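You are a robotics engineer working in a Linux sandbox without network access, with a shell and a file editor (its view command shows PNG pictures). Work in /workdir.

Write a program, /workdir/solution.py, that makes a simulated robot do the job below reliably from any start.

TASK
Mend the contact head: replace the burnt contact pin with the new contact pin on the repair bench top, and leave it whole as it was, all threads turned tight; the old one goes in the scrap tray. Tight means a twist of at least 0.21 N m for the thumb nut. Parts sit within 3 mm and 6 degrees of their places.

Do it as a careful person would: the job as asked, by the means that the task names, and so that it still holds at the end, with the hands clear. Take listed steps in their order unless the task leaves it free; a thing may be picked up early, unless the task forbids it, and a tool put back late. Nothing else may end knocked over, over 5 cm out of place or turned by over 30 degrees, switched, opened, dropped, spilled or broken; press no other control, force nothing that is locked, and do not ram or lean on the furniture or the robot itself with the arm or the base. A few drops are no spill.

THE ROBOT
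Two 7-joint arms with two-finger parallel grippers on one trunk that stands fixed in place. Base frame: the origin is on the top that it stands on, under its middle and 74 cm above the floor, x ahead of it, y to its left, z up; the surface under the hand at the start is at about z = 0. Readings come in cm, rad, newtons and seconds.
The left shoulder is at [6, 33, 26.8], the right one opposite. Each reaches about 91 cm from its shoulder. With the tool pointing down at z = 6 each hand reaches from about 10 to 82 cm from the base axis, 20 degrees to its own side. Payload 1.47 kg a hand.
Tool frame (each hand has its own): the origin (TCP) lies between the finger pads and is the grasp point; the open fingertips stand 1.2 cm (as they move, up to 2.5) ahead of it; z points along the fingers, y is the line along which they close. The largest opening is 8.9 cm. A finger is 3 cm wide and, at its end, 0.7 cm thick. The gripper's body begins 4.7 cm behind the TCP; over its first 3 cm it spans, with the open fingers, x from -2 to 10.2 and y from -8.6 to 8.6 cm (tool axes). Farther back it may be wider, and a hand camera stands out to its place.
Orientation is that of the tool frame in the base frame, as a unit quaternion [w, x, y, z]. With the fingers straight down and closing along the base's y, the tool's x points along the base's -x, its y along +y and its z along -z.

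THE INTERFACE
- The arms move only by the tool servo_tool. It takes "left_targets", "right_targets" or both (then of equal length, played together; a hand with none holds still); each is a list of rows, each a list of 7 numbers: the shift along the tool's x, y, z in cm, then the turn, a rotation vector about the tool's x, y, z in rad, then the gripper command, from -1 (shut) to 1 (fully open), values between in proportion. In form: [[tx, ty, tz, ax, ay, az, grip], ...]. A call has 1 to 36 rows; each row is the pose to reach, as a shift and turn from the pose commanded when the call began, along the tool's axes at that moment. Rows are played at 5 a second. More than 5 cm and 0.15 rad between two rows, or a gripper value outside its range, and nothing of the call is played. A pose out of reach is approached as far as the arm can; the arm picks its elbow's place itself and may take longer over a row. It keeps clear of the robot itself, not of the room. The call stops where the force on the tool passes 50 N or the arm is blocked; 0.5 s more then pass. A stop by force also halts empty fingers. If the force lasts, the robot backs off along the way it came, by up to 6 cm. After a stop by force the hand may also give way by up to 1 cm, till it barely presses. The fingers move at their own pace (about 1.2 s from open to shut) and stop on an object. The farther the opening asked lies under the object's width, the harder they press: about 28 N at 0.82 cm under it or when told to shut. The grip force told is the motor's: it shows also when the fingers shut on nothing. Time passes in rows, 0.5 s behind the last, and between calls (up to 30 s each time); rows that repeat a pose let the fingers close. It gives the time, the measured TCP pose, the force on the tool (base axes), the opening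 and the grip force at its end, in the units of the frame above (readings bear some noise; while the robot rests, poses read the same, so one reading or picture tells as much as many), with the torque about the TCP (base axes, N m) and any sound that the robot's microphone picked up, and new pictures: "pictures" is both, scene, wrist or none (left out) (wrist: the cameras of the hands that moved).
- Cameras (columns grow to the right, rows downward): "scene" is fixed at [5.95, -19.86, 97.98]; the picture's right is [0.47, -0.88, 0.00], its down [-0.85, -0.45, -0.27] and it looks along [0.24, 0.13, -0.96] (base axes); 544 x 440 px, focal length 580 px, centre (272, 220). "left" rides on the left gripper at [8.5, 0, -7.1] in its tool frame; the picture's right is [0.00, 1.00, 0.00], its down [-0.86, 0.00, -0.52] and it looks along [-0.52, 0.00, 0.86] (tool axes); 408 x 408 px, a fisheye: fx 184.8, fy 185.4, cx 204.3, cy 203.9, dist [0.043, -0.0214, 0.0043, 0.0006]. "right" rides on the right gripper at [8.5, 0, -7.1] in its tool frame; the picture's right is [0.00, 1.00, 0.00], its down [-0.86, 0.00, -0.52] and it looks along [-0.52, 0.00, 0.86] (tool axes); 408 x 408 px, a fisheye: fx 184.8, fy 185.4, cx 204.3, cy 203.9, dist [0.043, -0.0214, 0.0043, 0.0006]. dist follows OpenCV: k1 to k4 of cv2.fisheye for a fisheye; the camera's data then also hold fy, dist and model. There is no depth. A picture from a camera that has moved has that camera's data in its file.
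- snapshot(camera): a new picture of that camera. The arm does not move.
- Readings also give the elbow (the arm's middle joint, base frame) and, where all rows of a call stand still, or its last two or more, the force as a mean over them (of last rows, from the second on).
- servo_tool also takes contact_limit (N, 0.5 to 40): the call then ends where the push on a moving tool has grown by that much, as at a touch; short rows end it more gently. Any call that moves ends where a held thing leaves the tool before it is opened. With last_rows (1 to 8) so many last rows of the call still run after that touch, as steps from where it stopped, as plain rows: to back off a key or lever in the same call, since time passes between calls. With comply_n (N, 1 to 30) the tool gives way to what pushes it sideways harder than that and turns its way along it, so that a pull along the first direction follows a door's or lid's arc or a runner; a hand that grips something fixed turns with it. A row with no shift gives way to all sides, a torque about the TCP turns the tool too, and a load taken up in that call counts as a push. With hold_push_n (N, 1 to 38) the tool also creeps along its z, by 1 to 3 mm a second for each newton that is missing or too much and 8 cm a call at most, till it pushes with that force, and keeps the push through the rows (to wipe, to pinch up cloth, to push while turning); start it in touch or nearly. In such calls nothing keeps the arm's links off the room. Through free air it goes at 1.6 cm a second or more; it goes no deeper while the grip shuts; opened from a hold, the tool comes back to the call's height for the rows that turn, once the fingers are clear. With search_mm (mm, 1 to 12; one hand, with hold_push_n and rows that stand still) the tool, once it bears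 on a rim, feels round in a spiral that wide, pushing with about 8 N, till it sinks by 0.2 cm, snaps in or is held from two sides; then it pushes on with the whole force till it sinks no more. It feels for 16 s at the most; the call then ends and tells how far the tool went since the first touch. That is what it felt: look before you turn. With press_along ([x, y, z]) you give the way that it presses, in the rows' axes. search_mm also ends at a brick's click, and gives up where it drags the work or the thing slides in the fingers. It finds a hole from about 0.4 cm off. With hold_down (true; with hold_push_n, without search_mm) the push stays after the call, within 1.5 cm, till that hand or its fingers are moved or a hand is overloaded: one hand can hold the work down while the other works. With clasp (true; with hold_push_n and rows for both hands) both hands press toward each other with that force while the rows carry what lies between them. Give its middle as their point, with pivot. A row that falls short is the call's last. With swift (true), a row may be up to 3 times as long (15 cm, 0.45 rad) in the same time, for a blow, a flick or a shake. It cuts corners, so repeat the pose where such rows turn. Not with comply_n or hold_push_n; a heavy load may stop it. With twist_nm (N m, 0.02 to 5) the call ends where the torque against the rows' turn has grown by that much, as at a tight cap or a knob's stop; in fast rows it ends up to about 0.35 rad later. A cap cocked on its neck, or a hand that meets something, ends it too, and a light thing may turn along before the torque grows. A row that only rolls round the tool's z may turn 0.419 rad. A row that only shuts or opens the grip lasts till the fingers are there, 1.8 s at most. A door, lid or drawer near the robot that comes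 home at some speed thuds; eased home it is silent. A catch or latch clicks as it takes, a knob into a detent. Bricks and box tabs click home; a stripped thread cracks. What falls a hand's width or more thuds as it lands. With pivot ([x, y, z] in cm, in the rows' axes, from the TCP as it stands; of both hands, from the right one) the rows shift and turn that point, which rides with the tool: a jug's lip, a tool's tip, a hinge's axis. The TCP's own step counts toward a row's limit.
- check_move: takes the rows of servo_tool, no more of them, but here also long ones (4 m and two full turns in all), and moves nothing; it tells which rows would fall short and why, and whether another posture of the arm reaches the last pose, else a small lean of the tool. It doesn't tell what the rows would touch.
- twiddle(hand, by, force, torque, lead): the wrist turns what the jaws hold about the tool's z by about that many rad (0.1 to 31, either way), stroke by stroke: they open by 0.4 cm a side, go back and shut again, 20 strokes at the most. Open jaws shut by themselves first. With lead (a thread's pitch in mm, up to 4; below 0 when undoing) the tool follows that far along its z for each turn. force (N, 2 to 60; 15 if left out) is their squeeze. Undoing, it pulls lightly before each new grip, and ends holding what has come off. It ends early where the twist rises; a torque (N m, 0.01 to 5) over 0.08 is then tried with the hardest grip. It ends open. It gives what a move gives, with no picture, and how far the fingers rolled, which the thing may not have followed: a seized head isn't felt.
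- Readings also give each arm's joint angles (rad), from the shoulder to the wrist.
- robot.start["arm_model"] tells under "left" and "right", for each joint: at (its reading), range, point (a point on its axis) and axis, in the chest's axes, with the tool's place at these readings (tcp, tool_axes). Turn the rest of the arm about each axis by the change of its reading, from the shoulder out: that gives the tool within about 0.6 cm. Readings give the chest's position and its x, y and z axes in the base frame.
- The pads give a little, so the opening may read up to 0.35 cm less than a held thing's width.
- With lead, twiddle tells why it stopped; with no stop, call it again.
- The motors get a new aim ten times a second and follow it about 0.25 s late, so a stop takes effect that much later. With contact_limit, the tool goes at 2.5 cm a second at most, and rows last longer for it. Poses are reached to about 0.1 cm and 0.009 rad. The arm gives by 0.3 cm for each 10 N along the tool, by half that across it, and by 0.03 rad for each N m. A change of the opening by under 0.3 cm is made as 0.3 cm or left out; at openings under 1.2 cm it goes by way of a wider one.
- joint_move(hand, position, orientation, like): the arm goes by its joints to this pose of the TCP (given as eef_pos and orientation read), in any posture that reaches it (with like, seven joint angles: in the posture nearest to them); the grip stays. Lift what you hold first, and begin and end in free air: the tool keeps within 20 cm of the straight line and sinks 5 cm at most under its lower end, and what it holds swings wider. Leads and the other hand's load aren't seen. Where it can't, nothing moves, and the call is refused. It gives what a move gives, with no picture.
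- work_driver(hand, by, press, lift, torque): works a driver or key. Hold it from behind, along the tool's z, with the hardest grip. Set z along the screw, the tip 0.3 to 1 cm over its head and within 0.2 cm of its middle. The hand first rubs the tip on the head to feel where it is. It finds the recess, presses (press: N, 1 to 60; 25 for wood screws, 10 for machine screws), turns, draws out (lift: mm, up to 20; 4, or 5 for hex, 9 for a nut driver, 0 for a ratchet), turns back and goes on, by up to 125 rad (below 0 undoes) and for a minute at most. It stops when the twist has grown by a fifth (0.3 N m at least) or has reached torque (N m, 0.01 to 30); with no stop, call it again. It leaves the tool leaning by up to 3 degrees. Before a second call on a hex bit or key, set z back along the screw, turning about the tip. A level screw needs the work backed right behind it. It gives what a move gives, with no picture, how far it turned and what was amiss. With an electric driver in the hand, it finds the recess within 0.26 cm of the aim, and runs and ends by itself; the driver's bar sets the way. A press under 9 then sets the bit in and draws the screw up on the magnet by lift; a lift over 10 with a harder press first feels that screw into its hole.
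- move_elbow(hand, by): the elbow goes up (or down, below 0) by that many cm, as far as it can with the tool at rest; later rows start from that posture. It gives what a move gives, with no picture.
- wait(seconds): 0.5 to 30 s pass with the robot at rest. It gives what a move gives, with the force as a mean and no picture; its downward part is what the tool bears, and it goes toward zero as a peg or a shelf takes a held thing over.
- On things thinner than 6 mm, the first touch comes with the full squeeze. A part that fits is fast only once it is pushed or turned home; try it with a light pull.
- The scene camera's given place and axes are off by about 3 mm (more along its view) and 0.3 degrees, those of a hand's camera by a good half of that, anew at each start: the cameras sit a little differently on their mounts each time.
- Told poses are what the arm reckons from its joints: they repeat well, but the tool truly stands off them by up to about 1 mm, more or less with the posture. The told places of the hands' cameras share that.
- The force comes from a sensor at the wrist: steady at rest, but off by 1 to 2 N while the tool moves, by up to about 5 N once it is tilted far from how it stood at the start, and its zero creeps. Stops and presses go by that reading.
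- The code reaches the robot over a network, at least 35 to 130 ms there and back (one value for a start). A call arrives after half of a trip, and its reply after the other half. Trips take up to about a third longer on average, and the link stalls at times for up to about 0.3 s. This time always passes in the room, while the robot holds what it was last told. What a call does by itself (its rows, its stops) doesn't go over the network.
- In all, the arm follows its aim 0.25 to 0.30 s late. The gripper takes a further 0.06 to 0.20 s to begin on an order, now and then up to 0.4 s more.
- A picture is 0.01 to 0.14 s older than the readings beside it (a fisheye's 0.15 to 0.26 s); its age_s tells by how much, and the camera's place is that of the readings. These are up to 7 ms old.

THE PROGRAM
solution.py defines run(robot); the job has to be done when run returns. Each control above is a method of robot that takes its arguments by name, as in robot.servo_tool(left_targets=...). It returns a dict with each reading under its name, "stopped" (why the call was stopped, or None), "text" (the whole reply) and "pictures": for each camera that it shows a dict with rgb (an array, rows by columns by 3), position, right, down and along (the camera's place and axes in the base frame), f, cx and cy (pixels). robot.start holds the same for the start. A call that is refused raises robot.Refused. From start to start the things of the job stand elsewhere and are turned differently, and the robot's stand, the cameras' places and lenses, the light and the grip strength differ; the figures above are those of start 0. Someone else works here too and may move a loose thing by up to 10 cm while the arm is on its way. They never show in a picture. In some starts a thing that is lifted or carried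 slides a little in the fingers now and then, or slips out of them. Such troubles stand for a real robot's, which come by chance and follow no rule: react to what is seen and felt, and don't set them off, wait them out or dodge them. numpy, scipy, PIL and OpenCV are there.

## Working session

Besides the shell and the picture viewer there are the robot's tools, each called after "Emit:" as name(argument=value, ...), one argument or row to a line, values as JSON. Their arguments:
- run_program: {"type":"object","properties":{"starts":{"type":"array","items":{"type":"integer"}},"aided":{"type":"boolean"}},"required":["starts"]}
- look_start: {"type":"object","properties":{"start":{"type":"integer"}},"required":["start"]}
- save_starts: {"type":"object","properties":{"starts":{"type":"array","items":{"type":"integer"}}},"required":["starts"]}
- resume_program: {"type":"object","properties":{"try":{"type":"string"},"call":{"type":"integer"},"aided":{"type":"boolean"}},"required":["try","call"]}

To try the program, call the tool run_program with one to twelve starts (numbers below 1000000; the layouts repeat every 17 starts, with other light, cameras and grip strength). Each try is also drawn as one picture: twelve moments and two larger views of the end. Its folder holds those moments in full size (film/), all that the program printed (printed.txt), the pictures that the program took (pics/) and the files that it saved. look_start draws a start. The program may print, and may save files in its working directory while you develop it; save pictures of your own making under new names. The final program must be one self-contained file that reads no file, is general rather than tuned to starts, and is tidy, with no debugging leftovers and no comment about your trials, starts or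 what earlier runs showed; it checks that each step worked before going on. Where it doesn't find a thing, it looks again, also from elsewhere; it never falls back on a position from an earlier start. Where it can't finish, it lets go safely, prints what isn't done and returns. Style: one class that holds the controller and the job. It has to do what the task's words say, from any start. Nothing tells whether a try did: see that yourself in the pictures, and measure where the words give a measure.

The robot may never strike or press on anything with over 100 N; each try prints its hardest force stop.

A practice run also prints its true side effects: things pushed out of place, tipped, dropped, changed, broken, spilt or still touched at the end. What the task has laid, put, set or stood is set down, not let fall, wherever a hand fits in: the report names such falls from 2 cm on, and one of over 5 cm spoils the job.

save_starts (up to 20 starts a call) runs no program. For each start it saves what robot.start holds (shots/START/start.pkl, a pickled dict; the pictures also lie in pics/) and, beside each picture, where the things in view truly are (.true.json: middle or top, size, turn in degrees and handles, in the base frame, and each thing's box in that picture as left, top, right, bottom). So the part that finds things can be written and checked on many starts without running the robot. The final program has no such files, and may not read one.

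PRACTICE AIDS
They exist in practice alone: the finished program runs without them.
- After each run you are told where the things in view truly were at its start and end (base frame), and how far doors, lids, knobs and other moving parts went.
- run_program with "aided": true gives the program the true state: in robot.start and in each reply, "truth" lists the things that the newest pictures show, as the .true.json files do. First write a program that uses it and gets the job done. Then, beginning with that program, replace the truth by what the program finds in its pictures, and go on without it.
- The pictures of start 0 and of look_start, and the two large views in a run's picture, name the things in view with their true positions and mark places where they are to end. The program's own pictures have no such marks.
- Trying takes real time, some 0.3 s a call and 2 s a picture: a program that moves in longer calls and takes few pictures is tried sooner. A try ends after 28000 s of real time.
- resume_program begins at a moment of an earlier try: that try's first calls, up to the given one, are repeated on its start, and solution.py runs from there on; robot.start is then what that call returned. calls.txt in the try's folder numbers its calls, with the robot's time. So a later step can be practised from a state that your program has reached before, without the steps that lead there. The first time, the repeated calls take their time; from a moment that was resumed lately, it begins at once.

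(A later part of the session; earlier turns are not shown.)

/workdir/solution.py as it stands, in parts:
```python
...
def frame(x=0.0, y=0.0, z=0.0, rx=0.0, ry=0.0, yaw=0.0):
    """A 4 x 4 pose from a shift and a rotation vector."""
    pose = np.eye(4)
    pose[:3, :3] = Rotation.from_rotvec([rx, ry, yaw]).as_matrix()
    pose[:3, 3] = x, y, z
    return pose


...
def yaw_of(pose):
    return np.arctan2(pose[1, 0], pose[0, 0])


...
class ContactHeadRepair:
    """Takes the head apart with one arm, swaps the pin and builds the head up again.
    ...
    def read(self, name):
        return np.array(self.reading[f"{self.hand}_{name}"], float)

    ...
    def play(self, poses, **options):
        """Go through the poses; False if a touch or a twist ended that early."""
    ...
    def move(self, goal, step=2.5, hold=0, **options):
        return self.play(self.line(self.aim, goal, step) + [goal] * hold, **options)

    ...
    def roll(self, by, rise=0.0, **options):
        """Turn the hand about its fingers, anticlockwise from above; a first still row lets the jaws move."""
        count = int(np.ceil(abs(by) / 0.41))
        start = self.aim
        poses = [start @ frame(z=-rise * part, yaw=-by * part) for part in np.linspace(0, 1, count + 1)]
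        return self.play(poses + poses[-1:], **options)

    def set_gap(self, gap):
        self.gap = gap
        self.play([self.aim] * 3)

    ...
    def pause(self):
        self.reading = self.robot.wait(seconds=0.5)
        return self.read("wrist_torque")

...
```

```bash
cd /workdir && for s in 2 15; do n=$(grep -n "> screw_on" runs/015_start$s/trace.txt | head -1 | cut -d: -f1); tail -n +$n runs/015_start$s/trace.txt | awk '/> tighten/{printf "\nTIGHTEN "} /Tz/{for(i=1;i<=NF;i++){if($i=="Tz")t=$(i+1); if($i=="J7")j=$(i+1); if($i=="gap")g=$(i+1)}; if(g<3.3){ if($3=="wait") printf "w%s ",t; else printf "[%s]%s ",j,t}}'; echo; done; grep -n -i "twist\|tight\|Tz" runs/011_start0/printed.txt | tail -40 | cut -c1-200
```

```text
[2.26]-0.02 [2.25]-0.02 [2.25]-0.02 [2.25]-0.02 [2.25]-0.02 [2.25]-0.02 [-2.67]0.0 [-2.67]0.0 [-2.68]0.01 [-2.67]0.01 [-2.67]0.01 [-2.67]0.02 [-2.67]0.01 [1.61]-0.13 
TIGHTEN [2.29]-0.02 [2.18]0.27 w0.1 w0.09 w0.04 [2.08]0.35 w0.05 w0.11 w0.11 [1.97]0.19 [1.86]0.0 [1.76]0.24 w0.04 w-0.1 w-0.11 [1.65]0.28 w0.16 w0.07 w0.04 [1.54]0.19 [1.44]0.05 [1.33]0.32 w0.17 w0.07 w0.15 [1.23]0.21 [1.11]0.1 [1.01]0.18 [0.90]0.22 [0.79]0.17 [0.68]0.28 w0.16 w0.1 w0.08 [0.57]0.25 w0.18 w0.13 w0.09 [0.46]0.19 [0.35]0.12 [0.24]0.33 w0.13 w0.12 w0.11 [0.13]0.29 w0.19 w0.14 w0.1 [2.26]-0.13 
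TIGHTEN [2.28]-0.04 [2.19]0.18 [2.08]0.21 [1.98]0.3 w0.2 w0.12 w0.11 [1.87]0.11 [1.76]0.1 [1.66]0.17 [1.55]0.25 w0.07 w0.07 w0.06 [1.44]0.17 [1.33]0.23 [1.22]0.27 w0.23 w0.18 w0.06 [1.11]0.19 [1.00]0.11 [0.90]0.24 w0.19 w0.15 w0.15 [0.79]0.24 w0.13 w0.11 w0.13 [0.68]0.16 [0.58]0.35 w0.2 w0.16 w0.19 [0.47]0.3 w0.22 w0.16 w0.14 [0.36]0.18 [0.24]0.17 [0.13]0.23 [2.25]-0.15 
TIGHTEN [2.29]0.04 [2.19]0.25 w0.21 w0.11 w0.04 [2.09]0.2 [1.99]0.31 w0.14 w0.16 w0.22 [1.88]0.32 w0.2 w0.17 w0.16 [1.76]0.19 [1.66]0.18 [1.55]0.28 w0.14 w0.18 w0.09 [1.45]0.18 [1.33]0.15 [1.24]0.29 w0.26 w0.18 w0.19 [1.12]0.23 [1.01]0.14 [0.90]0.16 [0.79]0.3 w0.14 w0.13 w0.06 [0.68]0.18 [0.57]0.24 w0.22 w0.19 w0.13 [0.47]0.27 w0.26 w0.14 w0.12 [0.35]0.23 [0.24]0.12 [0.14]0.3 w0.22 w0.13 w0.22 [2.28]0.0 
TIGHTEN [2.27]0.04 [2.18]0.27 w0.23 w0.07 w0.04 [2.07]0.2 [1.97]0.26 w0.14 w0.16 w0.03 [1.87]0.3 w0.08 w0.12 w0.16 [1.76]0.22 [1.65]0.15 [1.55]0.28 w0.21 w0.15 w0.08 [1.43]0.21 [1.32]0.19 [1.22]0.27 w0.27 w0.1 w0.22 [1.11]0.22 [0.99]0.19 [0.89]0.16 [0.78]0.31 w0.28 w0.22 w0.08 [0.67]0.17 [0.56]0.22 [0.46]0.26 w0.07 w0.17 w0.06 [0.34]0.23 [0.23]-0.13 [0.12]0.2 [2.26]-0.29 
TIGHTEN [2.29]0.01 [2.19]0.32 w0.23 w0.11 w0.02 [2.08]0.22 [1.97]0.19 [1.88]0.22 [1.77]0.17 [1.66]0.17 [1.55]0.16 [1.45]0.25 w0.22 w0.14 w0.08 [1.33]0.19 [1.24]0.25 w0.22 w0.11 w0.1 [1.12]0.31 w0.17 w0.21 w0.22 [1.01]0.18 [0.90]0.1 [0.79]0.24 w0.05 w0.16 w-0.03 [0.68]0.23 [0.57]0.11 [0.47]0.3 w0.29 w0.01 w0.19 [0.36]0.19 [0.24]0.13 [0.14]0.12 
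[-2.00]0.01 [-2.38]0.0 [-2.38]0.0 [-2.37]0.01 [-2.37]0.03 [2.30]0.03 [2.30]0.03 [2.29]0.03 [2.30]0.02 [2.29]0.0 [2.30]-0.02 [2.29]-0.03 [-1.75]-0.08 
TIGHTEN [-2.41]-0.02 [-2.31]0.31 w0.11 w-0.01 w0.06 [-2.21]0.34 w0.19 w0.03 w0.24 [-2.11]0.22 [-2.00]0.01 [-1.90]0.19 [-1.80]0.28 w0.08 w0.13 w0.08 [-1.70]0.23 [-1.59]0.22 [-1.49]0.38 w0.13 w0.13 w0.11 [-1.39]0.22 [-1.28]0.11 [-1.17]0.25 [-1.07]0.34 w0.23 w0.08 w0.17 [-0.95]0.21 [-0.85]0.22 [-0.75]0.43 w0.28 w0.24 w0.09 [-0.64]0.27 w0.2 w0.17 w0.12 [-0.54]0.14 [-0.43]0.24 [-0.34]0.27 w0.19 w0.15 w0.15 [-2.38]-0.17 
TIGHTEN [-2.42]-0.07 [-2.32]0.22 [-2.20]0.09 [-2.11]0.2 [-2.00]0.27 w0.28 w0.05 w0.01 [-1.90]0.2 [-1.80]0.24 [-1.70]0.36 w0.26 w0.18 w0.07 [-1.59]0.28 w0.24 w0.19 w0.18 [-1.49]0.23 [-1.39]0.44 w0.4 w0.27 w0.19 [-1.28]0.32 w0.19 w0.22 w0.17 [-1.18]0.23 [-1.08]0.25 [-0.97]0.33 w0.14 w0.23 w0.06 [-0.87]0.26 [-0.76]0.3 w0.24 w0.29 w0.18 [-0.67]0.31 w0.26 w0.23 w0.2 [-0.56]0.27 w0.24 w0.22 w0.18 [-0.45]0.16 [-0.35]0.3 w0.24 w0.22 w0.23 [-2.42]-0.1 
TIGHTEN [-2.44]0.12 [-2.36]0.41 w0.33 w0.11 w0.24 [-2.24]0.2 [-2.15]0.25 [-2.05]0.37 w0.37 w0.14 w0.17 [-1.93]0.24 [-1.83]0.17 [-1.73]0.29 w0.29 w0.17 w0.1 [-1.62]0.29 w0.13 w0.21 w0.12 [-1.52]0.16 [-1.42]0.31 w0.17 w0.03 w0.16 [-1.31]0.28 w0.21 w0.16 w0.15 [-1.21]0.24 [-1.10]0.19 [-0.99]0.35 w0.31 w0.17 w0.05 [-0.89]0.26 [-0.79]0.14 [-0.69]0.25 [-0.58]0.23 [-0.48]0.2 [-0.37]0.26 [-2.41]-0.15 
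TIGHTEN [-2.44]-0.01 [-2.35]0.38 w0.34 w0.31 w0.01 [-2.24]0.25 [-2.14]0.15 [-2.04]0.18 [-1.94]0.27 [-1.83]0.12 [-1.72]0.15 [-1.62]0.3 w0.29 w0.14 w0.04 [-1.51]0.2 [-1.41]0.28 w0.22 w0.06 w0.04 [-1.31]0.4 w0.25 w0.16 w0.15 [-1.20]0.22 [-1.09]0.15 [-0.99]0.21 [-0.89]0.31 w0.23 w0.03 w-0.03 [-0.79]0.23 [-0.68]0.11 [-0.58]0.32 w0.25 w0.12 w0.12 [-0.47]0.25 [-0.37]0.18 [-2.43]-0.2 
TIGHTEN [-2.46]0.11 [-2.37]0.3 w0.33 w0.08 w-0.05 [-2.27]0.26 [-2.16]0.13 [-2.06]0.32 w0.15 w0.01 w0.03 [-1.95]0.32 w0.11 w0.19 w0.15 [-1.85]0.23 [-1.74]0.16 [-1.64]0.32 w0.15 w0.14 w0.23 [-1.54]0.32 w0.22 w0.26 w0.13 [-1.43]0.18 [-1.33]0.28 w0.29 w0.19 w0.22 [-1.23]0.32 w0.23 w0.15 w0.22 [-1.12]0.25 [-1.02]0.18 [-0.92]0.35 w0.17 w0.27 w0.17 [-0.81]0.23 [-0.71]0.27 w0.24 w0.22 w0.12 [-0.61]0.31 w0.23 w0.24 w0.19 [-0.50]0.24 [-0.39]0.13 
246: 487.5 tight [20.48, -12.31, 9.92] F [-0.4, -1.0, 0.5] T [0.04, -0.16, 0.04] gap 2.96 27.4 J7 1.86 el 49 
247: 488.4 tight [20.48, -12.32, 9.92] F [1.2, 0.6, 0.1] T [0.01, 0.23, -0.03] gap 2.96 27.3 J7 1.88 el 49 
248: 489.4 tight [20.48, -12.31, 9.92] F [-0.9, -1.5, 2.2] T [0.11, -0.21, 0.0] gap 2.96 27.5 J7 1.89 el 49 
249: 490.4 tight [20.49, -12.31, 9.92] F [0.9, -0.1, 0.0] T [-0.04, 0.02, 0.03] gap 2.96 27.4 J7 1.91 el 49 
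250: 491.4 tight [20.49, -12.31, 9.92] F [1.3, 0.2, 0.2] T [0.07, 0.28, -0.05] gap 2.96 27.6 J7 1.93 el 49 
251: 492.3 tight [20.49, -12.31, 9.92] F [0.3, -1.0, 1.7] T [0.14, 0.06, -0.04] gap 2.96 27.5 J7 1.95 el 49 
252: 493.3 tight [20.5, -12.31, 9.92] F [0.0, -1.3, 0.4] T [0.08, -0.17, 0.05] gap 2.96 27.7 J7 1.96 el 49 
253: 494.3 tight [20.5, -12.31, 9.92] F [1.0, 0.2, 0.2] T [0.0, 0.14, 0.01] gap 2.96 27.9 J7 1.98 el 49 
254: 495.3 tight [20.5, -12.31, 9.91] F [1.2, 0.4, 0.1] T [0.05, 0.26, -0.04] gap 2.96 27.2 J7 2.00 el 49 
255: 496.2 tight [20.5, -12.31, 9.91] F [1.3, 0.0, 0.3] T [0.08, 0.3, -0.03] gap 2.96 27.4 J7 2.02 el 49 
256: 497.2 tight [20.51, -12.31, 9.91] F [-0.3, -1.1, 1.8] T [0.08, -0.09, -0.02] gap 2.96 27.3 J7 2.04 el 49 
257: 498.2 tight [20.51, -12.31, 9.91] F [-0.5, -0.9, 0.7] T [0.07, -0.17, 0.03] gap 2.96 27.8 J7 2.06 el 49 
290: 594.2 tight [31.41, -23.07, 9.91] F [0.0, 0.0, 0.1] T [0.05, 0.06, 0.09] gap 3.0 27.6 J7 2.34 el 54 
291: 595.1 tight [31.41, -23.07, 9.91] F [-0.3, 0.0, 0.4] T [0.03, 0.0, 0.12] gap 3.0 27.5 J7 2.35 el 54 
292: 596.1 tight [31.41, -23.07, 9.91] F [0.0, 0.2, 0.3] T [0.08, 0.05, 0.1] gap 3.0 27.8 J7 2.37 el 54 
293: 597.1 tight [31.41, -23.07, 9.91] F [-0.3, -0.7, 0.4] T [0.01, -0.05, 0.1] gap 3.0 27.7 J7 2.39 el 54 
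294: 598.1 tight [31.41, -23.07, 9.91] F [-0.2, -0.7, 0.2] T [0.02, -0.07, 0.11] gap 3.0 27.8 J7 2.41 el 54 
295: 599.0 tight [31.41, -23.07, 9.91] F [-0.5, -0.8, 1.4] T [0.0, -0.09, 0.07] gap 3.0 27.7 J7 2.42 el 54 
296: 600.0 tight [31.41, -23.07, 9.91] F [0.5, -1.3, 0.9] T [0.06, 0.01, 0.03] gap 3.0 27.9 J7 2.44 el 54 
297: 601.0 tight [31.41, -23.08, 9.91] F [1.0, -0.3, 0.2] T [0.12, 0.17, 0.01] gap 3.0 27.9 J7 2.46 el 54 
298: 602.0 tight [31.41, -23.08, 9.91] F [0.1, 0.1, 0.2] T [0.06, 0.05, 0.12] gap 3.0 28.2 J7 2.48 el 54 
299: 602.9 tight [31.42, -23.08, 9.91] F [-0.5, -0.3, 1.0] T [0.01, -0.1, 0.02] gap 3.0 27.5 J7 2.50 el 54 
300: 603.9 tight [31.41, -23.08, 9.91] F [0.8, -0.5, 0.3] T [0.12, 0.14, 0.03] gap 3.0 27.7 J7 2.51 el 54 
301: 604.9 tight [31.42, -23.08, 9.91] F [0.6, -0.1, 0.2] T [0.09, 0.12, 0.09] gap 3.0 27.4 J7 2.53 el 54 
```

```bash
cd /workdir && n=$(grep -n "> recover" runs/015_start0/trace.txt | head -1 | cut -d: -f1); tail -n +$((n-40)) runs/015_start0/trace.txt | cut -c1-170 | sed 's/servo//' | head -90
```

```text
           TRUE clamp bar [26.1, -17.8, 10.2] -45.0 0 [9.8, 10.7]
        fit head [26.16 -17.82 -0.02|0.0 0.0 135.0] 0.91
          fit clamp bar [26.20 -17.82 9.82|-0.4 -0.2 134.6] 0.93
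        grip [-0.10 0.09 2.64|-0.0 0.2 -0.0]
      #300 452  1 [26.06, -17.84, 12.41] F [0.4, -0.5, -0.6] Tz 0.0 gap 2.6 25.2 J7 -1.82 
        #302 PIC 52
        fit head [26.17 -17.80 -0.02|0.0 0.0 135.0] 0.93
          fit clamp bar [26.20 -17.81 9.79|0.2 -0.3 135.2] 0.92
        grip [-0.08 0.12 2.64|-0.0 0.1 -0.1]
    #303 459  24 [26.09, -17.83, 9.24] F [0.3, -0.4, 0.5] Tz -0.01 gap 2.6 25.1 J7 -1.81  row 24 (right hand): changed by as much as was asked
  #304 460  3 [26.09, -17.83, 9.23] F [0.4, -0.5, 0.3] Tz 0.0 gap 3.92 0.1 J7 -1.81 
  #305 462  2 [26.04, -17.84, 13.51] F [0.5, -0.4, 0.1] Tz -0.01 gap 3.92 0.0 J7 -1.81 
    #307 PIC 53
       TRUE clamp bar [26.1, -17.8, 7.0] -45.0 0 [6.6, 7.4]
    fit head [26.16 -17.81 -0.00|0.0 0.0 135.0] 0.93
> pick nut
  > reach_round nut
    #308 468  23 [37.69, -29.2, 13.43] F [0.3, -0.2, 0.3] Tz 0.0 gap 4.52 0.2 J7 0.32 
    #309 469  1 [37.69, -29.19, 13.45] F [0.2, -0.3, 0.3] Tz -0.01 gap 4.52 0.0 J7 0.32 
      #311 PIC 54
      search 0.98@(37.8,-29.2) 0.08@(39.6,-30.1) -0.02@(36.0,-28.3)
      fit nut [37.84 -29.18 -0.00|0.0 0.0 0.0] 1.00
    #312 471  4 [37.86, -29.18, 5.08] F [0.2, -0.7, 0.5] Tz -0.01 gap 4.52 0.0 J7 0.41 
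      #314 PIC 55
      search 1.00@(38.1,-29.2) 0.14@(36.3,-28.3) 0.07@(39.9,-30.1)
      fit nut [37.84 -29.17 -0.01|0.0 0.0 0.0] 0.98
    #315 473  1 [37.9, -29.2, 4.56] F [0.4, -0.5, 0.3] Tz 0.01 gap 4.52 0.1 J7 0.42 
    #316 474  3 [37.75, -29.14, 3.21] F [0.2, -0.3, 0.3] Tz 0.0 gap 4.52 0.0 J7 0.46 
    #317 475  3 [37.86, -29.16, 2.64] F [0.3, -0.4, 0.2] Tz 0.0 gap 4.52 0.0 J7 0.50 
  #318 477  3 [37.86, -29.16, 2.64] F [0.3, -0.5, 0.3] Tz 0.0 gap 2.92 23.0 J7 0.50 
  > draw_off nut
    #319 478  1 [37.86, -29.11, 4.64] F [0.4, -0.4, -0.3] Tz -0.01 gap 2.92 22.9 J7 0.43 
      #321 PIC 56
         TRUE thumb nut [37.7, -29.1, 2.8] 0 1 [2.0, 3.5]
        fit nut [37.81 -29.04 1.95|0.0 -0.0 -22.5] 0.97
      grip [-0.07 -0.07 2.66|0.3 -0.2 -0.0]
> screw_on nut
    = stroke_range [-2.333  3.067]
  > insert nut
    #322 480  30 [37.52, -28.84, 13.63] F [0.3, -0.5, 0.2] Tz -0.01 gap 2.04 0.1 J7 0.17  row 5 (right hand): the held thing left the tool
> recover nut
  #323 482  3 [37.52, -28.85, 13.63] F [0.4, -0.6, 0.2] Tz -0.01 gap 4.52 0.2 J7 0.17 
  #324 483  1 [37.48, -28.85, 14.69] F [0.3, -0.5, 0.0] Tz 0.0 gap 4.52 0.0 J7 0.16 
    #326 PIC 57
       TRUE thumb nut [34.8, -34.4, 0.8] 0 180 [0.0, 1.5]
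  > seek nut
    #327 488  16 [37.47, -28.75, 17.98] F [0.3, -0.4, 0.2] Tz 0.01 gap 4.52 0.0 J7 1.80 
    #328 489  1 [37.48, -28.77, 17.99] F [0.2, -0.5, 0.4] Tz 0.0 gap 4.52 0.0 J7 1.80 
      #330 PIC 58
    #331 494  19 [37.48, -28.73, 18.0] F [0.2, -0.4, 0.3] Tz -0.01 gap 4.52 0.1 J7 -0.15 
    #332 495  1 [37.49, -28.73, 18.01] F [0.2, -0.4, 0.4] Tz -0.02 gap 4.52 0.0 J7 -0.15 
      #334 PIC 59
    #335 501  19 [37.49, -28.72, 17.97] F [0.2, -0.4, 0.3] Tz -0.01 gap 4.52 0.1 J7 -2.18 
    #336 502  1 [37.49, -28.72, 17.97] F [0.2, -0.4, 0.3] Tz 0.0 gap 4.52 0.1 J7 -2.18 
      #338 PIC 60
      search 0.94@(35.1,-34.1) 0.59@(45.3,-24.8) 0.57@(47.4,-26.3)
      fit nut [34.97 -34.33 -0.03|0.0 0.0 0.0] 0.69
      fit nut [45.00 -24.82 -0.00|0.0 0.0 0.0] 0.22
      fit nut [47.21 -26.79 -0.01|0.0 0.0 0.0] 0.18
> pick nut
  > reach_round nut
    #339 508  24 [35.0, -34.39, 13.47] F [0.4, -0.4, 0.1] Tz 0.0 gap 4.52 0.0 J7 0.17 
    #340 509  1 [35.01, -34.38, 13.47] F [0.4, -0.5, 0.1] Tz -0.01 gap 4.52 0.0 J7 0.17 
      #342 PIC 61
      search 0.99@(35.3,-34.3) 0.02@(37.1,-35.2) 0.01@(33.5,-33.4)
      fit nut [35.12 -34.36 -0.01|0.0 0.0 0.0] 0.65
    #343 511  4 [35.13, -34.32, 5.2] F [0.3, -0.7, 0.3] Tz -0.01 gap 4.52 0.1 J7 0.21 
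      #345 PIC 62
      search 1.00@(35.4,-34.4) 0.10@(37.2,-35.3) 0.03@(33.6,-35.3)
      fit nut [35.24 -34.46 -0.01|0.0 0.0 0.0] 0.42
      search 1.00@(35.4,-34.4) 0.61@(47.1,-27.5) 0.51@(45.0,-26.0)
      fit nut [35.24 -34.46 -0.01|0.0 0.0 0.0] 0.42
      fit nut [47.47 -27.50 -0.00|0.0 0.0 0.0] 0.23
      fit nut [44.85 -25.98 -0.00|0.0 0.0 0.0] 0.17
    > seek nut
      #346 517  19 [35.11, -34.35, 18.01] F [0.3, -0.5, 0.1] Tz -0.01 gap 4.52 0.0 J7 1.79 
      #347 518  1 [35.1, -34.34, 18.0] F [0.4, -0.5, 0.0] Tz -0.01 gap 4.52 0.1 J7 1.79 
        #349 PIC 63
      #350 523  19 [35.12, -34.39, 18.02] F [0.3, -0.5, 0.0] Tz 0.0 gap 4.52 0.1 J7 -0.13 
      #351 524  1 [35.11, -34.39, 18.01] F [0.3, -0.5, 0.0] Tz -0.01 gap 4.52 0.0 J7 -0.13 
        #353 PIC 64
      #354 530  19 [35.11, -34.34, 17.98] F [0.3, -0.5, 0.2] Tz -0.01 gap 4.52 0.0 J7 -2.09 
      #355 530  1 [35.12, -34.34, 17.98] F [0.3, -0.5, 0.2] Tz -0.01 gap 4.52 0.0 J7 -2.08 
        #357 PIC 65
        search 0.90@(35.1,-34.4) 0.56@(47.4,-26.6) 0.55@(45.0,-25.1)
        fit nut [34.95 -34.33 -0.04|0.0 0.0 0.0] 0.65
        fit nut [46.93 -26.60 0.00|0.0 0.0 0.0] 0.20
        fit nut [44.85 -24.69 -0.01|0.0 0.0 0.0] 0.24
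    #358 537  22 [34.97, -34.28, 13.48] F [0.4, -0.6, 0.0] Tz 0.0 gap 4.52 0.0 J7 0.21 
    #359 538  4 [34.84, -34.3, 5.06] F [0.2, -0.5, 0.1] Tz -0.01 gap 4.52 0.1 J7 0.24 
```

```bash
cd /workdir && sed -n 330,338p runs/015_start2/calls.txt | cut -c1-200; cat > dev/t3.py <<'E'

def run(robot):
    s=ContactHeadRepair(robot); s.hand='left'; s.aim=s.tool; s.gap=4.1
    def yaw():
        o=robot.snapshot(camera='left'); t=o['truth']; t=t['things'] if isinstance(t,dict) else t
        c=[x for x in t if 'nut' in x['name'] and 'centre' in x and x['centre'][2]>5]
        b=[x for x in t if 'body' in x['name']]
        return [(x['yaw'],x['centre']) for x in c+b]
    def rep(tag,pic=True): print(tag,'%.0f'%np.degrees(yaw_of(s.tool)),s.read('ft_force'),s.read('wrist_torque'),s.read('finger_gap'),yaw() if pic else '')
    rep('start')
    s.set_gap(0.); rep('shut')
    for k in range(10):
        s.roll(-0.15); rep('roll')
    s.gap=4.1; s.roll(1.5); rep('back')
    for k in range(3):
        o=robot.twiddle(hand='left',by=3.0,force=60,torque=0.3,lead=1.25); print(o['text'][:500]); s.reading=o; rep('tw')
E
cat src/*.py dev/t3.py > solution.py
```

```text
330 577.1 s servo_tool
331 577.9 s servo_tool
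332 580.4 s servo_tool
333 582.2 s servo_tool
334 583.1 s servo_tool
335 584.2 s wait
336 585.3 s wait
337 586.4 s wait
338 588.0 s servo_tool
```

Emit:
resume_program(
  try="015_start2",
  call=334,
  aided=true,
)

```text
start 2: the program ran to its end; ended at 641 s after 31 calls; force stops 0; side effects: none; picture: runs/016_start2/film.png
truly, at the start (base frame, cm): contact pin middle [20.8, 16.8, 6.3], turned -90.0 degrees; contact pin middle [20.8, 14.0, 6.3], turned -90.0 degrees; contact pin middle [19.0, -16.0, 3.1], turned 9.0 degrees; guide bar middle [20.8, 14.0, 6.1], turned -90.0 degrees; clamp bar middle [20.8, 14.0, 7.0], turned -90.0 degrees; thumb nut middle [20.8, 21.6, 8.1], turned -90.0 degrees; thumb nut middle [20.8, 6.4, 8.1], turned -90.0 degrees; burnt contact pin middle [20.8, 11.2, 6.3], turned -90.0 degrees; scrap tray top [31.8, 35.0, 0.4], turned -90.0 degrees; leaflet middle [56.1, 21.9, 13.3], turned -91.0 degrees; scrap tray middle [31.8, 35.0, 1.3], turned -90.0 degrees; contact head body middle [20.8, 14.0, 4.6], turned -90.0 degrees
truly, at the end (base frame, cm): contact pin middle [20.8, 16.8, 6.3], turned -90.0 degrees; contact pin middle [20.8, 14.0, 6.3], turned -90.0 degrees; contact pin middle [20.8, 11.2, 6.3], turned 32.0 degrees; guide bar middle [20.8, 14.0, 6.1], turned -90.0 degrees; clamp bar middle [20.9, 14.0, 7.0], turned 90.0 degrees; thumb nut middle [34.4, 21.7, 0.8], turned -103.0 degrees; thumb nut middle [20.7, 6.4, 8.1], turned -112.0 degrees; burnt contact pin middle [31.7, 35.0, 3.5], turned -33.0 degrees; scrap tray top [31.8, 35.0, 0.4], turned -90.0 degrees; contact head body middle [20.8, 14.0, 4.6], turned -90.0 degrees; scrap tray middle [31.8, 35.0, 1.3], turned -90.0 degrees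; leaflet middle [56.1, 21.9, 13.3], turned -91.0 degrees
[(-109.0, [20.7, 6.4, 8.1]), (-90.0, [20.8, 14.0, 4.6])]
roll 43 [ 0.5 -0.2  0.2] [0.06 0.12 0.19] 2.96 [(-110.0, [20.7, 6.4, 8.1]), (-90.0, [20.8, 14.0, 4.6])]
roll 35 [-2.1  1.9 -0.1] [0.18 0.1  0.24] 2.96 [(-110.0, [20.7, 6.4, 8.1]), (-90.0, [20.8, 14.0, 4.6])]
roll 26 [2.7 0.4 0. ] [0.17 0.11 0.19] 3.0 [(-110.0, [20.7, 6.4, 8.1]), (-90.0, [20.8, 14.0, 4.6])]
roll 17 [ 1.9 -1.3  0.1] [0.08 0.13 0.1 ] 2.96 [(-110.0, [20.7, 6.4, 8.1]), (-90.0, [20.8, 14.0, 4.6])]
roll 9 [ 1.2 -1.3  0.3] [0.02 0.07 0.25] 2.96 [(-111.0, [20.7, 6.4, 8.1]), (-90.0, [20.8, 14.0, 4.6])]
back 94 [ 0.8 -0.5  0.1] [ 0.08  0.13 -0.02] 4.12 [(-111.0, [20.7, 6.4, 8.1]), (-90.0, [20.8, 14.0, 4.6])]
clock: 616.2
left_eef_pos: [20.76, 6.47, 10.0]
left_orientation: [-0.001, 0.78, 0.625, 0.001]
left_ft_force: [0.9, -0.4, 0.0]
left_mean force: [0.79, -0.51, 0.1]
left_wrist_torque: [0.07, 0.14, -0.02]
left_finger_gap: 4.44
left_grasp_force: 0.1
left_joint angles: [0.29, -0.483, 0.834, 2.773, 0.51, 0.777, 2.033]
left_elbow: [-5.2, 32.3, 54.41]
right_eef_pos: [24.82, -16.49, 58.01]
right_orientation: [0.002, 0.011, 1.0, -0.002]
right_ft_force: [0.9, 0.3, 0.1]
right_mean force: [0.95, 0.21, 0.21]
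r
tw 77 [ 0.9 -0.4  0. ] [ 0.07  0.14 -0.02] 4.44 [(-111.0, [20.7, 6.4, 8.1]), (-90.0, [20.8, 14.0, 4.6])]
clock: 627.2
left_eef_pos: [20.73, 6.38, 9.95]
left_orientation: [0.0, -0.678, 0.735, 0.0]
left_ft_force: [0.7, -0.5, 0.2]
left_mean force: [0.79, -0.36, 0.28]
left_wrist_torque: [0.08, 0.11, -0.03]
left_finger_gap: 4.44
left_grasp_force: 0.1
left_joint angles: [0.81, -0.356, 0.276, 2.796, 0.148, 0.695, -0.696]
left_elbow: [1.19, 36.01, 56.0]
right_eef_pos: [24.82, -16.49, 58.01]
right_orientation: [0.002, 0.011, 1.0, -0.002]
right_ft_force: [1.1, 0.5, 0.2]
right_mean force: [0.97, 0.2, 0.15]
ri
tw -95 [ 0.7 -0.5  0.2] [ 0.08  0.11 -0.03] 4.44 [(-112.0, [20.7, 6.4, 8.1]), (-90.0, [20.8, 14.0, 4.6])]
clock: 641.2
left_eef_pos: [20.71, 6.34, 9.94]
left_orientation: [0.0, -0.639, 0.769, -0.001]
left_ft_force: [0.7, -0.5, 0.2]
left_mean force: [0.67, -0.51, 0.18]
left_wrist_torque: [0.08, 0.09, -0.02]
left_finger_gap: 4.44
left_grasp_force: 0.1
left_joint angles: [0.826, -0.354, 0.258, 2.796, 0.14, 0.691, -0.794]
left_elbow: [1.41, 36.11, 56.01]
right_eef_pos: [24.82, -16.49, 58.01]
right_orientation: [0.002, 0.011, 1.0, -0.002]
right_ft_force: [1.0, 0.3, 0.3]
right_mean force: [1.11, 0.35, 0.2
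tw -101 [ 0.7 -0.5  0.2] [ 0.08  0.09 -0.02] 4.44 [(-112.0, [20.7, 6.4, 8.1]), (-90.0, [20.8, 14.0, 4.6])]
```

```bash
cd /workdir && grep -v "^left_\|^right_\|^clock\|^r$\|^ri$" runs/016_start2/printed.txt | cut -c1-250 | head -30
```

```text
start 94 [ 0.7 -0.5 -0.2] [ 0.08  0.1  -0.02] 4.12 [(-98.0, [20.7, 6.4, 8.1]), (-90.0, [20.8, 14.0, 4.6])]
shut 94 [-1.3 -0.6  0.4] [ 0.09  0.2  -0.01] 2.92 [(-98.0, [20.7, 6.4, 8.1]), (-90.0, [20.8, 14.0, 4.6])]
roll 86 [ 0.4 -1.3  0. ] [0.07 0.19 0.31] 2.92 [(-105.0, [20.7, 6.4, 8.1]), (-90.0, [20.8, 14.0, 4.6])]
roll 78 [0.3 1.8 1.3] [ 0.06 -0.03  0.25] 2.96 [(-109.0, [20.7, 6.4, 8.1]), (-90.0, [20.8, 14.0, 4.6])]
roll 69 [3.  0.3 0.2] [0.11 0.15 0.19] 3.0 [(-109.0, [20.7, 6.4, 8.1]), (-90.0, [20.8, 14.0, 4.6])]
roll 60 [0.4 0.9 0.1] [0.13 0.01 0.02] 2.92 [(-109.0, [20.7, 6.4, 8.1]), (-90.0, [20.8, 14.0, 4.6])]
roll 51 [-2.3 -0.9  0. ] [0.04 0.13 0.26] 3.0 [(-109.0, [20.7, 6.4, 8.1]), (-90.0, [20.8, 14.0, 4.6])]
roll 43 [ 0.5 -0.2  0.2] [0.06 0.12 0.19] 2.96 [(-110.0, [20.7, 6.4, 8.1]), (-90.0, [20.8, 14.0, 4.6])]
roll 35 [-2.1  1.9 -0.1] [0.18 0.1  0.24] 2.96 [(-110.0, [20.7, 6.4, 8.1]), (-90.0, [20.8, 14.0, 4.6])]
roll 26 [2.7 0.4 0. ] [0.17 0.11 0.19] 3.0 [(-110.0, [20.7, 6.4, 8.1]), (-90.0, [20.8, 14.0, 4.6])]
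roll 17 [ 1.9 -1.3  0.1] [0.08 0.13 0.1 ] 2.96 [(-110.0, [20.7, 6.4, 8.1]), (-90.0, [20.8, 14.0, 4.6])]
roll 9 [ 1.2 -1.3  0.3] [0.02 0.07 0.25] 2.96 [(-111.0, [20.7, 6.4, 8.1]), (-90.0, [20.8, 14.0, 4.6])]
back 94 [ 0.8 -0.5  0.1] [ 0.08  0.13 -0.02] 4.12 [(-111.0, [20.7, 6.4, 8.1]), (-90.0, [20.8, 14.0, 4.6])]
tw 77 [ 0.9 -0.4  0. ] [ 0.07  0.14 -0.02] 4.44 [(-111.0, [20.7, 6.4, 8.1]), (-90.0, [20.8, 14.0, 4.6])]
tw -95 [ 0.7 -0.5  0.2] [ 0.08  0.11 -0.03] 4.44 [(-112.0, [20.7, 6.4, 8.1]), (-90.0, [20.8, 14.0, 4.6])]
tw -101 [ 0.7 -0.5  0.2] [ 0.08  0.09 -0.02] 4.44 [(-112.0, [20.7, 6.4, 8.1]), (-90.0, [20.8, 14.0, 4.6])]
```

```bash
cd /workdir && cat > dev/t3.py <<'E'

def run(robot):
    s=ContactHeadRepair(robot); s.hand='left'; s.aim=s.tool; s.gap=4.1
    f=open('trace.txt','w')
    def yaw():
        o=robot.snapshot(camera='left'); t=o['truth']; t=t['things'] if isinstance(t,dict) else t
        c=[x for x in t if 'nut' in x['name'] and 'centre' in x and x['centre'][2]>5]
        return [x['yaw'] for x in c]
    def rep(tag,pic=True): print(tag,'%.1f'%np.degrees(yaw_of(s.tool)),s.read('ft_force'),s.read('wrist_torque'),s.read('finger_gap'),s.read('grasp_force'),yaw() if pic else '',file=f)
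    rep('start')
    o=robot.twiddle(hand='left',by=3.0,force=15,torque=0.3,lead=1.25); print([l for l in o['text'].split('\n') if not l.startswith(('left_','right_','chest','truth'))],[k for k in o if not k.startswith(('left','right'))],file=f); s.reading=o; rep('tw'); s.aim=s.tool
    for g in (2.7,2.4,2.1,0):
        s.set_gap(g); rep('shut %.1f'%g)
        for k in range(5): s.pause(); rep('  w',False)
    s.set_gap(4.1); s.set_gap(2.3)
    for k in range(30):
        s.roll(0.025); rep('undo',k%2)
    for k in range(40):
        s.roll(-0.025); rep('do',k%2)
E
cat src/*.py dev/t3.py > solution.py
```

```text
(no output)
```

Emit:
resume_program(
  try="015_start2",
  call=334,
  aided=true,
)

```text
start 2: the program ran to its end; ended at 719 s after 138 calls; force stops 0; side effects: ch nut1 is still touched; picture: runs/017_start2/film.png
truly, at the start (base frame, cm): contact pin middle [20.8, 16.8, 6.3], turned -90.0 degrees; contact pin middle [20.8, 14.0, 6.3], turned -90.0 degrees; contact pin middle [19.0, -16.0, 3.1], turned 9.0 degrees; guide bar middle [20.8, 14.0, 6.1], turned -90.0 degrees; clamp bar middle [20.8, 14.0, 7.0], turned -90.0 degrees; thumb nut middle [20.8, 21.6, 8.1], turned -90.0 degrees; thumb nut middle [20.8, 6.4, 8.1], turned -90.0 degrees; burnt contact pin middle [20.8, 11.2, 6.3], turned -90.0 degrees; scrap tray top [31.8, 35.0, 0.4], turned -90.0 degrees; leaflet middle [56.1, 21.9, 13.3], turned -91.0 degrees; scrap tray middle [31.8, 35.0, 1.3], turned -90.0 degrees; contact head body middle [20.8, 14.0, 4.6], turned -90.0 degrees
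truly, at the end (base frame, cm): contact pin middle [20.8, 16.8, 6.3], turned -90.0 degrees; contact pin middle [20.8, 14.0, 6.3], turned -90.0 degrees; contact pin middle [20.8, 11.2, 6.3], turned 32.0 degrees; guide bar middle [20.8, 14.0, 6.1], turned -90.0 degrees; clamp bar middle [20.8, 14.0, 7.0], turned 90.0 degrees; thumb nut middle [34.4, 21.7, 0.8], turned -103.0 degrees; thumb nut middle [20.7, 6.4, 8.1], turned -103.0 degrees; burnt contact pin middle [31.7, 35.0, 3.5], turned -33.0 degrees; scrap tray top [31.8, 35.0, 0.4], turned -90.0 degrees; contact head body middle [20.8, 14.0, 4.6], turned -90.0 degrees; scrap tray middle [31.8, 35.0, 1.3], turned -90.0 degrees; leaflet middle [56.1, 21.9, 13.3], turned -91.0 degrees
```

```bash
cd /workdir && cut -c1-600 runs/017_start2/trace.txt
```

```text
start 94.1 [ 0.7 -0.5 -0.2] [ 0.08  0.1  -0.02] 4.12 0.0 [-98.0]
['clock: 595.0', 'fingers rolled: 0.017', 'strokes: 2', 'stopped: the twist at the wrist rose to the torque asked for'] ['stopped', 'text', 'clock', 'chest position', 'chest axes', 'fingers rolled', 'strokes', 'truth', 'pictures']
tw 86.8 [ 0.7 -0.4  0.3] [ 0.07  0.1  -0.02] 4.44 0.1 [-105.0]
shut 2.7 86.9 [ 0.6 -0.5  0.6] [0.09 0.06 0.  ] 2.92 4.3 [-105.0]
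  w 86.9 [ 0.7 -0.4  0.4] [ 0.08  0.07 -0.02] 2.92 4.3 
  w 86.8 [ 0.8 -0.6  0.4] [ 0.08  0.07 -0.03] 2.92 4.4 
  w 86.9 [ 0.8 -0.6  0.3] [0.09 0.12 0.01] 2.92 4.7 
  w 86.9 [ 0.6 -0.4  0.9] [ 0.09  0.11 -0.01] 2.92 4.3 
  w 86.8 [ 0.8 -0.6  0.5] [ 0.09  0.09 -0.01] 2.92 4.9 
shut 2.4 86.9 [0.4 0.4 2. ] [0.03 0.   0.03] 2.92 15.9 [-105.0]
  w 86.9 [0.  0.3 1.5] [ 0.06 -0.06 -0.08] 2.92 15.5 
  w 86.9 [0.  0.5 2.1] [ 0.05 -0.07 -0.02] 2.92 15.2 
  w 86.9 [0.7 0.  1.3] [0.03 0.06 0.06] 2.92 15.4 
  w 86.9 [ 0.9 -0.3  0.9] [0.05 0.15 0.06] 2.92 15.3 
  w 86.9 [ 1.3 -1.5  0.4] [0.11 0.28 0.06] 2.92 15.4 
shut 2.1 86.9 [0.1 0.3 1. ] [ 0.11 -0.06 -0.14] 2.92 27.3 [-105.0]
  w 86.9 [ 1.  -0.7  0.6] [0.05 0.2  0.1 ] 2.92 27.0 
  w 86.9 [-0.3  0.7  1.6] [ 0.07 -0.11 -0.06] 2.92 26.8 
  w 86.9 [ 1.8 -1.7  0.3] [0.11 0.33 0.05] 2.92 27.3 
  w 86.9 [0.2 0.9 2. ] [ 0.02 -0.05  0.02] 2.92 27.0 
  w 86.9 [ 1.  -1.5  0.1] [ 0.17  0.21 -0.02] 2.92 27.7 
shut 0.0 86.9 [-0.2  0.8  2. ] [ 0.07 -0.12 -0.02] 2.92 26.9 [-105.0]
  w 86.9 [ 1.1 -0.6  0.5] [0.07 0.25 0.12] 2.92 26.9 
  w 86.9 [-0.4  1.2  1.9] [ 0.06 -0.11 -0.04] 2.92 27.4 
  w 86.9 [ 1.3 -1.7  0.2] [0.13 0.28 0.01] 2.92 27.8 
  w 86.9 [0.5 0.1 0.8] [0.02 0.09 0.09] 2.92 26.8 
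  w 86.9 [0.3 0.3 0.2] [ 0.11 -0.03 -0.11] 2.92 27.0 
undo 87.7 [ 0.9 -0.7  0.1] [ 0.07  0.14 -0.22] 2.96 16.7 
undo 89.2 [ 1.1 -0.9  0.1] [ 0.06  0.09 -0.2 ] 2.96 16.2 [-105.0]
undo 90.8 [0.7 0.3 1.6] [ 0.05  0.1  -0.23] 2.96 15.8 
undo 91.9 [ 0.9 -0.9  0.3] [ 0.08  0.11 -0.27] 2.96 16.3 [-104.0]
undo 93.6 [ 1.6 -0.9  0.2] [ 0.08  0.27 -0.18] 2.96 16.3 
undo 94.9 [ 3.  -3.3  0. ] [ 0.04  0.24 -0.2 ] 2.96 15.9 [-101.0]
undo 96.3 [ 1.7 -1.2  0.2] [ 0.08  0.27 -0.14] 2.96 16.3 
undo 97.9 [ 1.3 -0.7  0.2] [ 0.06  0.1  -0.21] 2.96 16.6 [-99.0]
undo 99.4 [ 1.6 -0.8  0. ] [ 0.04  0.2  -0.16] 2.96 16.4 
undo 100.9 [0.5 0.2 0.7] [ 0.08 -0.03 -0.18] 2.96 16.3 [-96.0]
undo 102.3 [1.  0.2 1.2] [ 0.05  0.03 -0.14] 2.96 16.7 
undo 103.6 [ 2.6 -2.9  0.4] [ 0.11  0.08 -0.16] 2.96 16.1 [-93.0]
undo 105.2 [ 1.1 -0.6  0.8] [ 0.1   0.11 -0.14] 2.96 16.1 
undo 106.6 [ 1.1 -0.6  0.6] [ 0.1   0.13 -0.11] 2.96 16.2 [-90.0]
undo 108.1 [ 0.7 -0.6  0.5] [ 0.09  0.1  -0.09] 2.96 16.9 
undo 109.5 [0.9 0.2 1.6] [ 0.06  0.05 -0.06] 2.96 16.6 [-87.0]
undo 111.0 [ 0.7 -1.   0.1] [ 0.09  0.1  -0.07] 2.96 16.2 
undo 112.6 [ 2.2 -2.8  0.2] [ 0.07  0.05 -0.09] 2.96 16.9 [-84.0]
undo 113.7 [ 0.4 -0.8  0.7] [ 0.06  0.08 -0.07] 2.96 16.3 
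undo 115.4 [0.7 0.1 1. ] [ 0.    0.02 -0.06] 2.96 16.3 [-82.0]
undo 116.8 [0.5 0.1 0.9] [ 0.01 -0.02 -0.06] 2.96 16.3 
undo 118.3 [0.5 0.2 0.7] [ 0.01 -0.03 -0.09] 2.96 16.3 [-79.0]
undo 119.5 [ 0.8 -0.3  0.8] [ 0.06  0.11 -0.06] 2.96 16.2 
undo 121.2 [ 1.  -0.4  0.5] [ 0.05  0.14 -0.06] 2.96 16.2 [-76.0]
undo 122.4 [ 0.9 -0.3  0.3] [ 0.06  0.12 -0.05] 2.96 16.3 
undo 123.9 [ 0.9 -0.3  0.3] [ 0.07  0.11 -0.05] 2.96 16.4 [-73.0]
undo 125.5 [ 1.3 -0.3  0.4] [ 0.06  0.2  -0.03] 2.96 16.8 
undo 126.8 [ 0.8 -0.6  0.1] [ 0.09  0.14 -0.04] 2.96 16.3 [-70.0]
undo 128.2 [ 0.8 -0.5  0.6] [ 0.09  0.12 -0.04] 2.96 16.3 
undo 129.7 [ 0.8 -0.5  0.4] [ 0.08  0.13 -0.05] 2.96 16.7 [-67.0]
do 128.6 [ 0.8 -0.2  0.4] [0.08 0.1  0.  ] 2.96 15.9 
do 126.8 [ 0.9 -0.6  0.2] [0.11 0.13 0.01] 2.96 16.9 [-70.0]
do 125.5 [ 0.9 -0.5  0.2] [0.07 0.12 0.02] 2.96 16.5 
do 124.1 [ 1.  -0.6  0.5] [0.07 0.15 0.01] 2.96 16.4 [-73.0]
do 122.6 [ 0.7 -0.7  0.5] [0.08 0.1  0.  ] 2.96 16.4 
do 121.1 [ 1.  -0.6  0.6] [0.07 0.14 0.  ] 2.96 16.7 [-75.0]
do 119.8 [ 1.1 -0.8  0.2] [0.08 0.15 0.05] 2.96 16.2 
do 118.3 [ 0.6 -0.6  0.5] [0.07 0.12 0.02] 2.96 16.0 [-78.0]
do 117.2 [ 0.9 -0.6  0.3] [0.12 0.1  0.03] 2.96 16.0 
do 115.6 [ 0.7 -1.1  0.2] [0.08 0.12 0.05] 2.96 16.2 [-81.0]
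do 114.0 [ 0.4 -0.8  0.5] [0.1  0.14 0.06] 2.96 15.7 
do 112.8 [ 0.4 -0.6  0.3] [0.07 0.08 0.05] 2.96 15.8 [-84.0]
do 111.5 [ 0.5 -0.6  0.4] [0.08 0.1  0.05] 2.96 16.4 
do 110.1 [ 0.5 -0.5  0.5] [0.09 0.08 0.06] 2.96 15.7 [-86.0]
do 108.6 [ 0.8 -0.5  0.5] [0.05 0.14 0.06] 2.96 16.6 
do 107.0 [ 2.1 -3.   0.3] [0.11 0.04 0.05] 2.96 16.2 [-89.0]
do 105.7 [ 0.8 -0.9  0.4] [0.1  0.07 0.09] 2.96 16.3 
do 104.3 [ 0.7 -0.6  0.2] [0.08 0.09 0.09] 2.96 16.1 [-91.0]
do 102.9 [ 0.7 -0.9  0.2] [0.07 0.14 0.13] 2.96 16.3 
do 101.6 [ 0.4 -0.8  0.4] [0.09 0.09 0.12] 2.96 16.1 [-93.0]
do 100.2 [ 0.5 -0.9  0.4] [0.07 0.09 0.13] 2.96 16.1 
do 98.6 [ 0.6 -0.4  0.9] [0.08 0.09 0.15] 2.96 16.7 [-95.0]
do 97.3 [ 1.1 -0.7  0.2] [0.07 0.18 0.17] 2.96 16.4 
do 95.9 [ 0.9 -0.9  0.1] [0.1  0.18 0.15] 2.92 16.9 [-96.0]
do 94.8 [ 1.1 -1.   0.1] [0.05 0.21 0.2 ] 2.92 16.7 
do 93.0 [ 0.9 -0.6  0.5] [0.05 0.16 0.2 ] 2.92 17.1 [-98.0]
do 91.6 [ 0.2 -0.1  1.3] [0.08 0.1  0.16] 2.92 16.9 
do 90.2 [ 0.8 -1.  -0.1] [0.08 0.15 0.25] 2.96 17.0 [-100.0]
do 88.8 [0.2 0.1 0.9] [0.02 0.01 0.17] 2.96 17.0 
do 87.1 [ 1.5 -1.4 -0.2] [0.15 0.12 0.09] 2.96 16.9 [-101.0]
do 85.9 [ 1.7 -1.6 -2.8] [0.08 0.14 0.21] 2.96 16.8 
do 84.4 [ 0.6 -1.5 -0.1] [0.1  0.11 0.22] 2.96 17.1 [-102.0]
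do 83.0 [ 1.  -1.   0.2] [0.09 0.1  0.16] 2.96 17.4 
do 81.6 [ 1.2 -0.9  0.4] [0.1  0.15 0.18] 2.96 17.8 [-102.0]
do 80.0 [ 1.5 -0.8  0.1] [0.1  0.16 0.16] 3.0 17.8 
do 78.6 [ 1.4 -1.6 -0.3] [0.09 0.21 0.15] 3.0 17.2 [-103.0]
do 77.2 [ 1.3 -0.6  0.2] [0.08 0.17 0.13] 3.0 17.6 
do 75.8 [ 0.3 -0.5  0.2] [0.07 0.13 0.16] 3.0 17.2 [-103.0]
do 74.4 [ 1.3 -0.6  0.2] [0.12 0.16 0.13] 3.0 17.4 
do 72.9 [ 1.2 -0.8  0.1] [0.07 0.14 0.13] 2.96 17.5 [-103.0]
```

```bash
cd /workdir && cat > dev/t3.py <<'E'

def run(robot):
    s=ContactHeadRepair(robot); s.hand='left'; s.aim=s.tool; s.gap=4.1
    f=open('trace.txt','w')
    def yaw():
        o=robot.snapshot(camera='left'); t=o['truth']; t=t['things'] if isinstance(t,dict) else t
        c=[x for x in t if 'nut' in x['name'] and 'centre' in x and x['centre'][2]>5]
        b=[x for x in t if 'body' in x['name']]
        return [x['yaw'] for x in c+b]
    def rep(tag,pic=True): print(tag,'%.1f'%np.degrees(yaw_of(s.tool)),s.read('eef_pos'),s.read('ft_force'),s.read('wrist_torque'),s.read('finger_gap'),s.read('grasp_force'),(s.reading['stopped'] or '')[:50],yaw() if pic else '',file=f)
    rep('start'); home=s.aim
    def spin(by,step,**kw):
        a=s.aim; n=int(np.ceil(abs(by)/step)); s.play([a@frame(yaw=by*k/n) for k in range(1,n+1)],**kw)
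    for step,tw in ((.05,None),(.1,None),(.2,None),(.4,None),(.1,.3),(.1,.4),(.2,.4),(.1,.5)):
        s.set_gap(0.); spin(1.5,step,**({'twist_nm':tw} if tw else {})); rep('step %s tw %s'%(step,tw))
        s.set_gap(4.1); s.move(home); s.set_gap(0.)
        for k in range(3): s.roll(0.02); rep('   undo',False)
        s.roll(0.4); rep('   undone'); s.set_gap(4.1); s.move(home)
E
cat src/*.py dev/t3.py > solution.py
```

```text
(no output)
```

Emit:
resume_program(
  try="015_start2",
  call=334,
  aided=true,
)

```text
start 2: the program ran to its end; ended at 745 s after 105 calls; force stops 0; side effects: none; picture: runs/018_start2/film.png
truly, at the start (base frame, cm): contact pin middle [20.8, 16.8, 6.3], turned -90.0 degrees; contact pin middle [20.8, 14.0, 6.3], turned -90.0 degrees; contact pin middle [19.0, -16.0, 3.1], turned 9.0 degrees; guide bar middle [20.8, 14.0, 6.1], turned -90.0 degrees; clamp bar middle [20.8, 14.0, 7.0], turned -90.0 degrees; thumb nut middle [20.8, 21.6, 8.1], turned -90.0 degrees; thumb nut middle [20.8, 6.4, 8.1], turned -90.0 degrees; burnt contact pin middle [20.8, 11.2, 6.3], turned -90.0 degrees; scrap tray top [31.8, 35.0, 0.4], turned -90.0 degrees; leaflet middle [56.1, 21.9, 13.3], turned -91.0 degrees; scrap tray middle [31.8, 35.0, 1.3], turned -90.0 degrees; contact head body middle [20.8, 14.0, 4.6], turned -90.0 degrees
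truly, at the end (base frame, cm): contact pin middle [20.8, 16.8, 6.3], turned -90.0 degrees; contact pin middle [20.8, 14.0, 6.3], turned -91.0 degrees; contact pin middle [20.8, 11.2, 6.3], turned 32.0 degrees; guide bar middle [20.8, 14.0, 6.1], turned -90.0 degrees; clamp bar middle [20.8, 14.0, 7.0], turned 90.0 degrees; thumb nut middle [34.4, 21.7, 0.8], turned -103.0 degrees; thumb nut middle [20.7, 6.4, 8.1], turned -91.0 degrees; burnt contact pin middle [31.7, 35.0, 3.5], turned -33.0 degrees; scrap tray top [31.8, 35.0, 0.4], turned -90.0 degrees; contact head body middle [20.8, 14.0, 4.6], turned -90.0 degrees; scrap tray middle [31.8, 35.0, 1.3], turned -90.0 degrees; leaflet middle [56.1, 21.9, 13.3], turned -91.0 degrees
```

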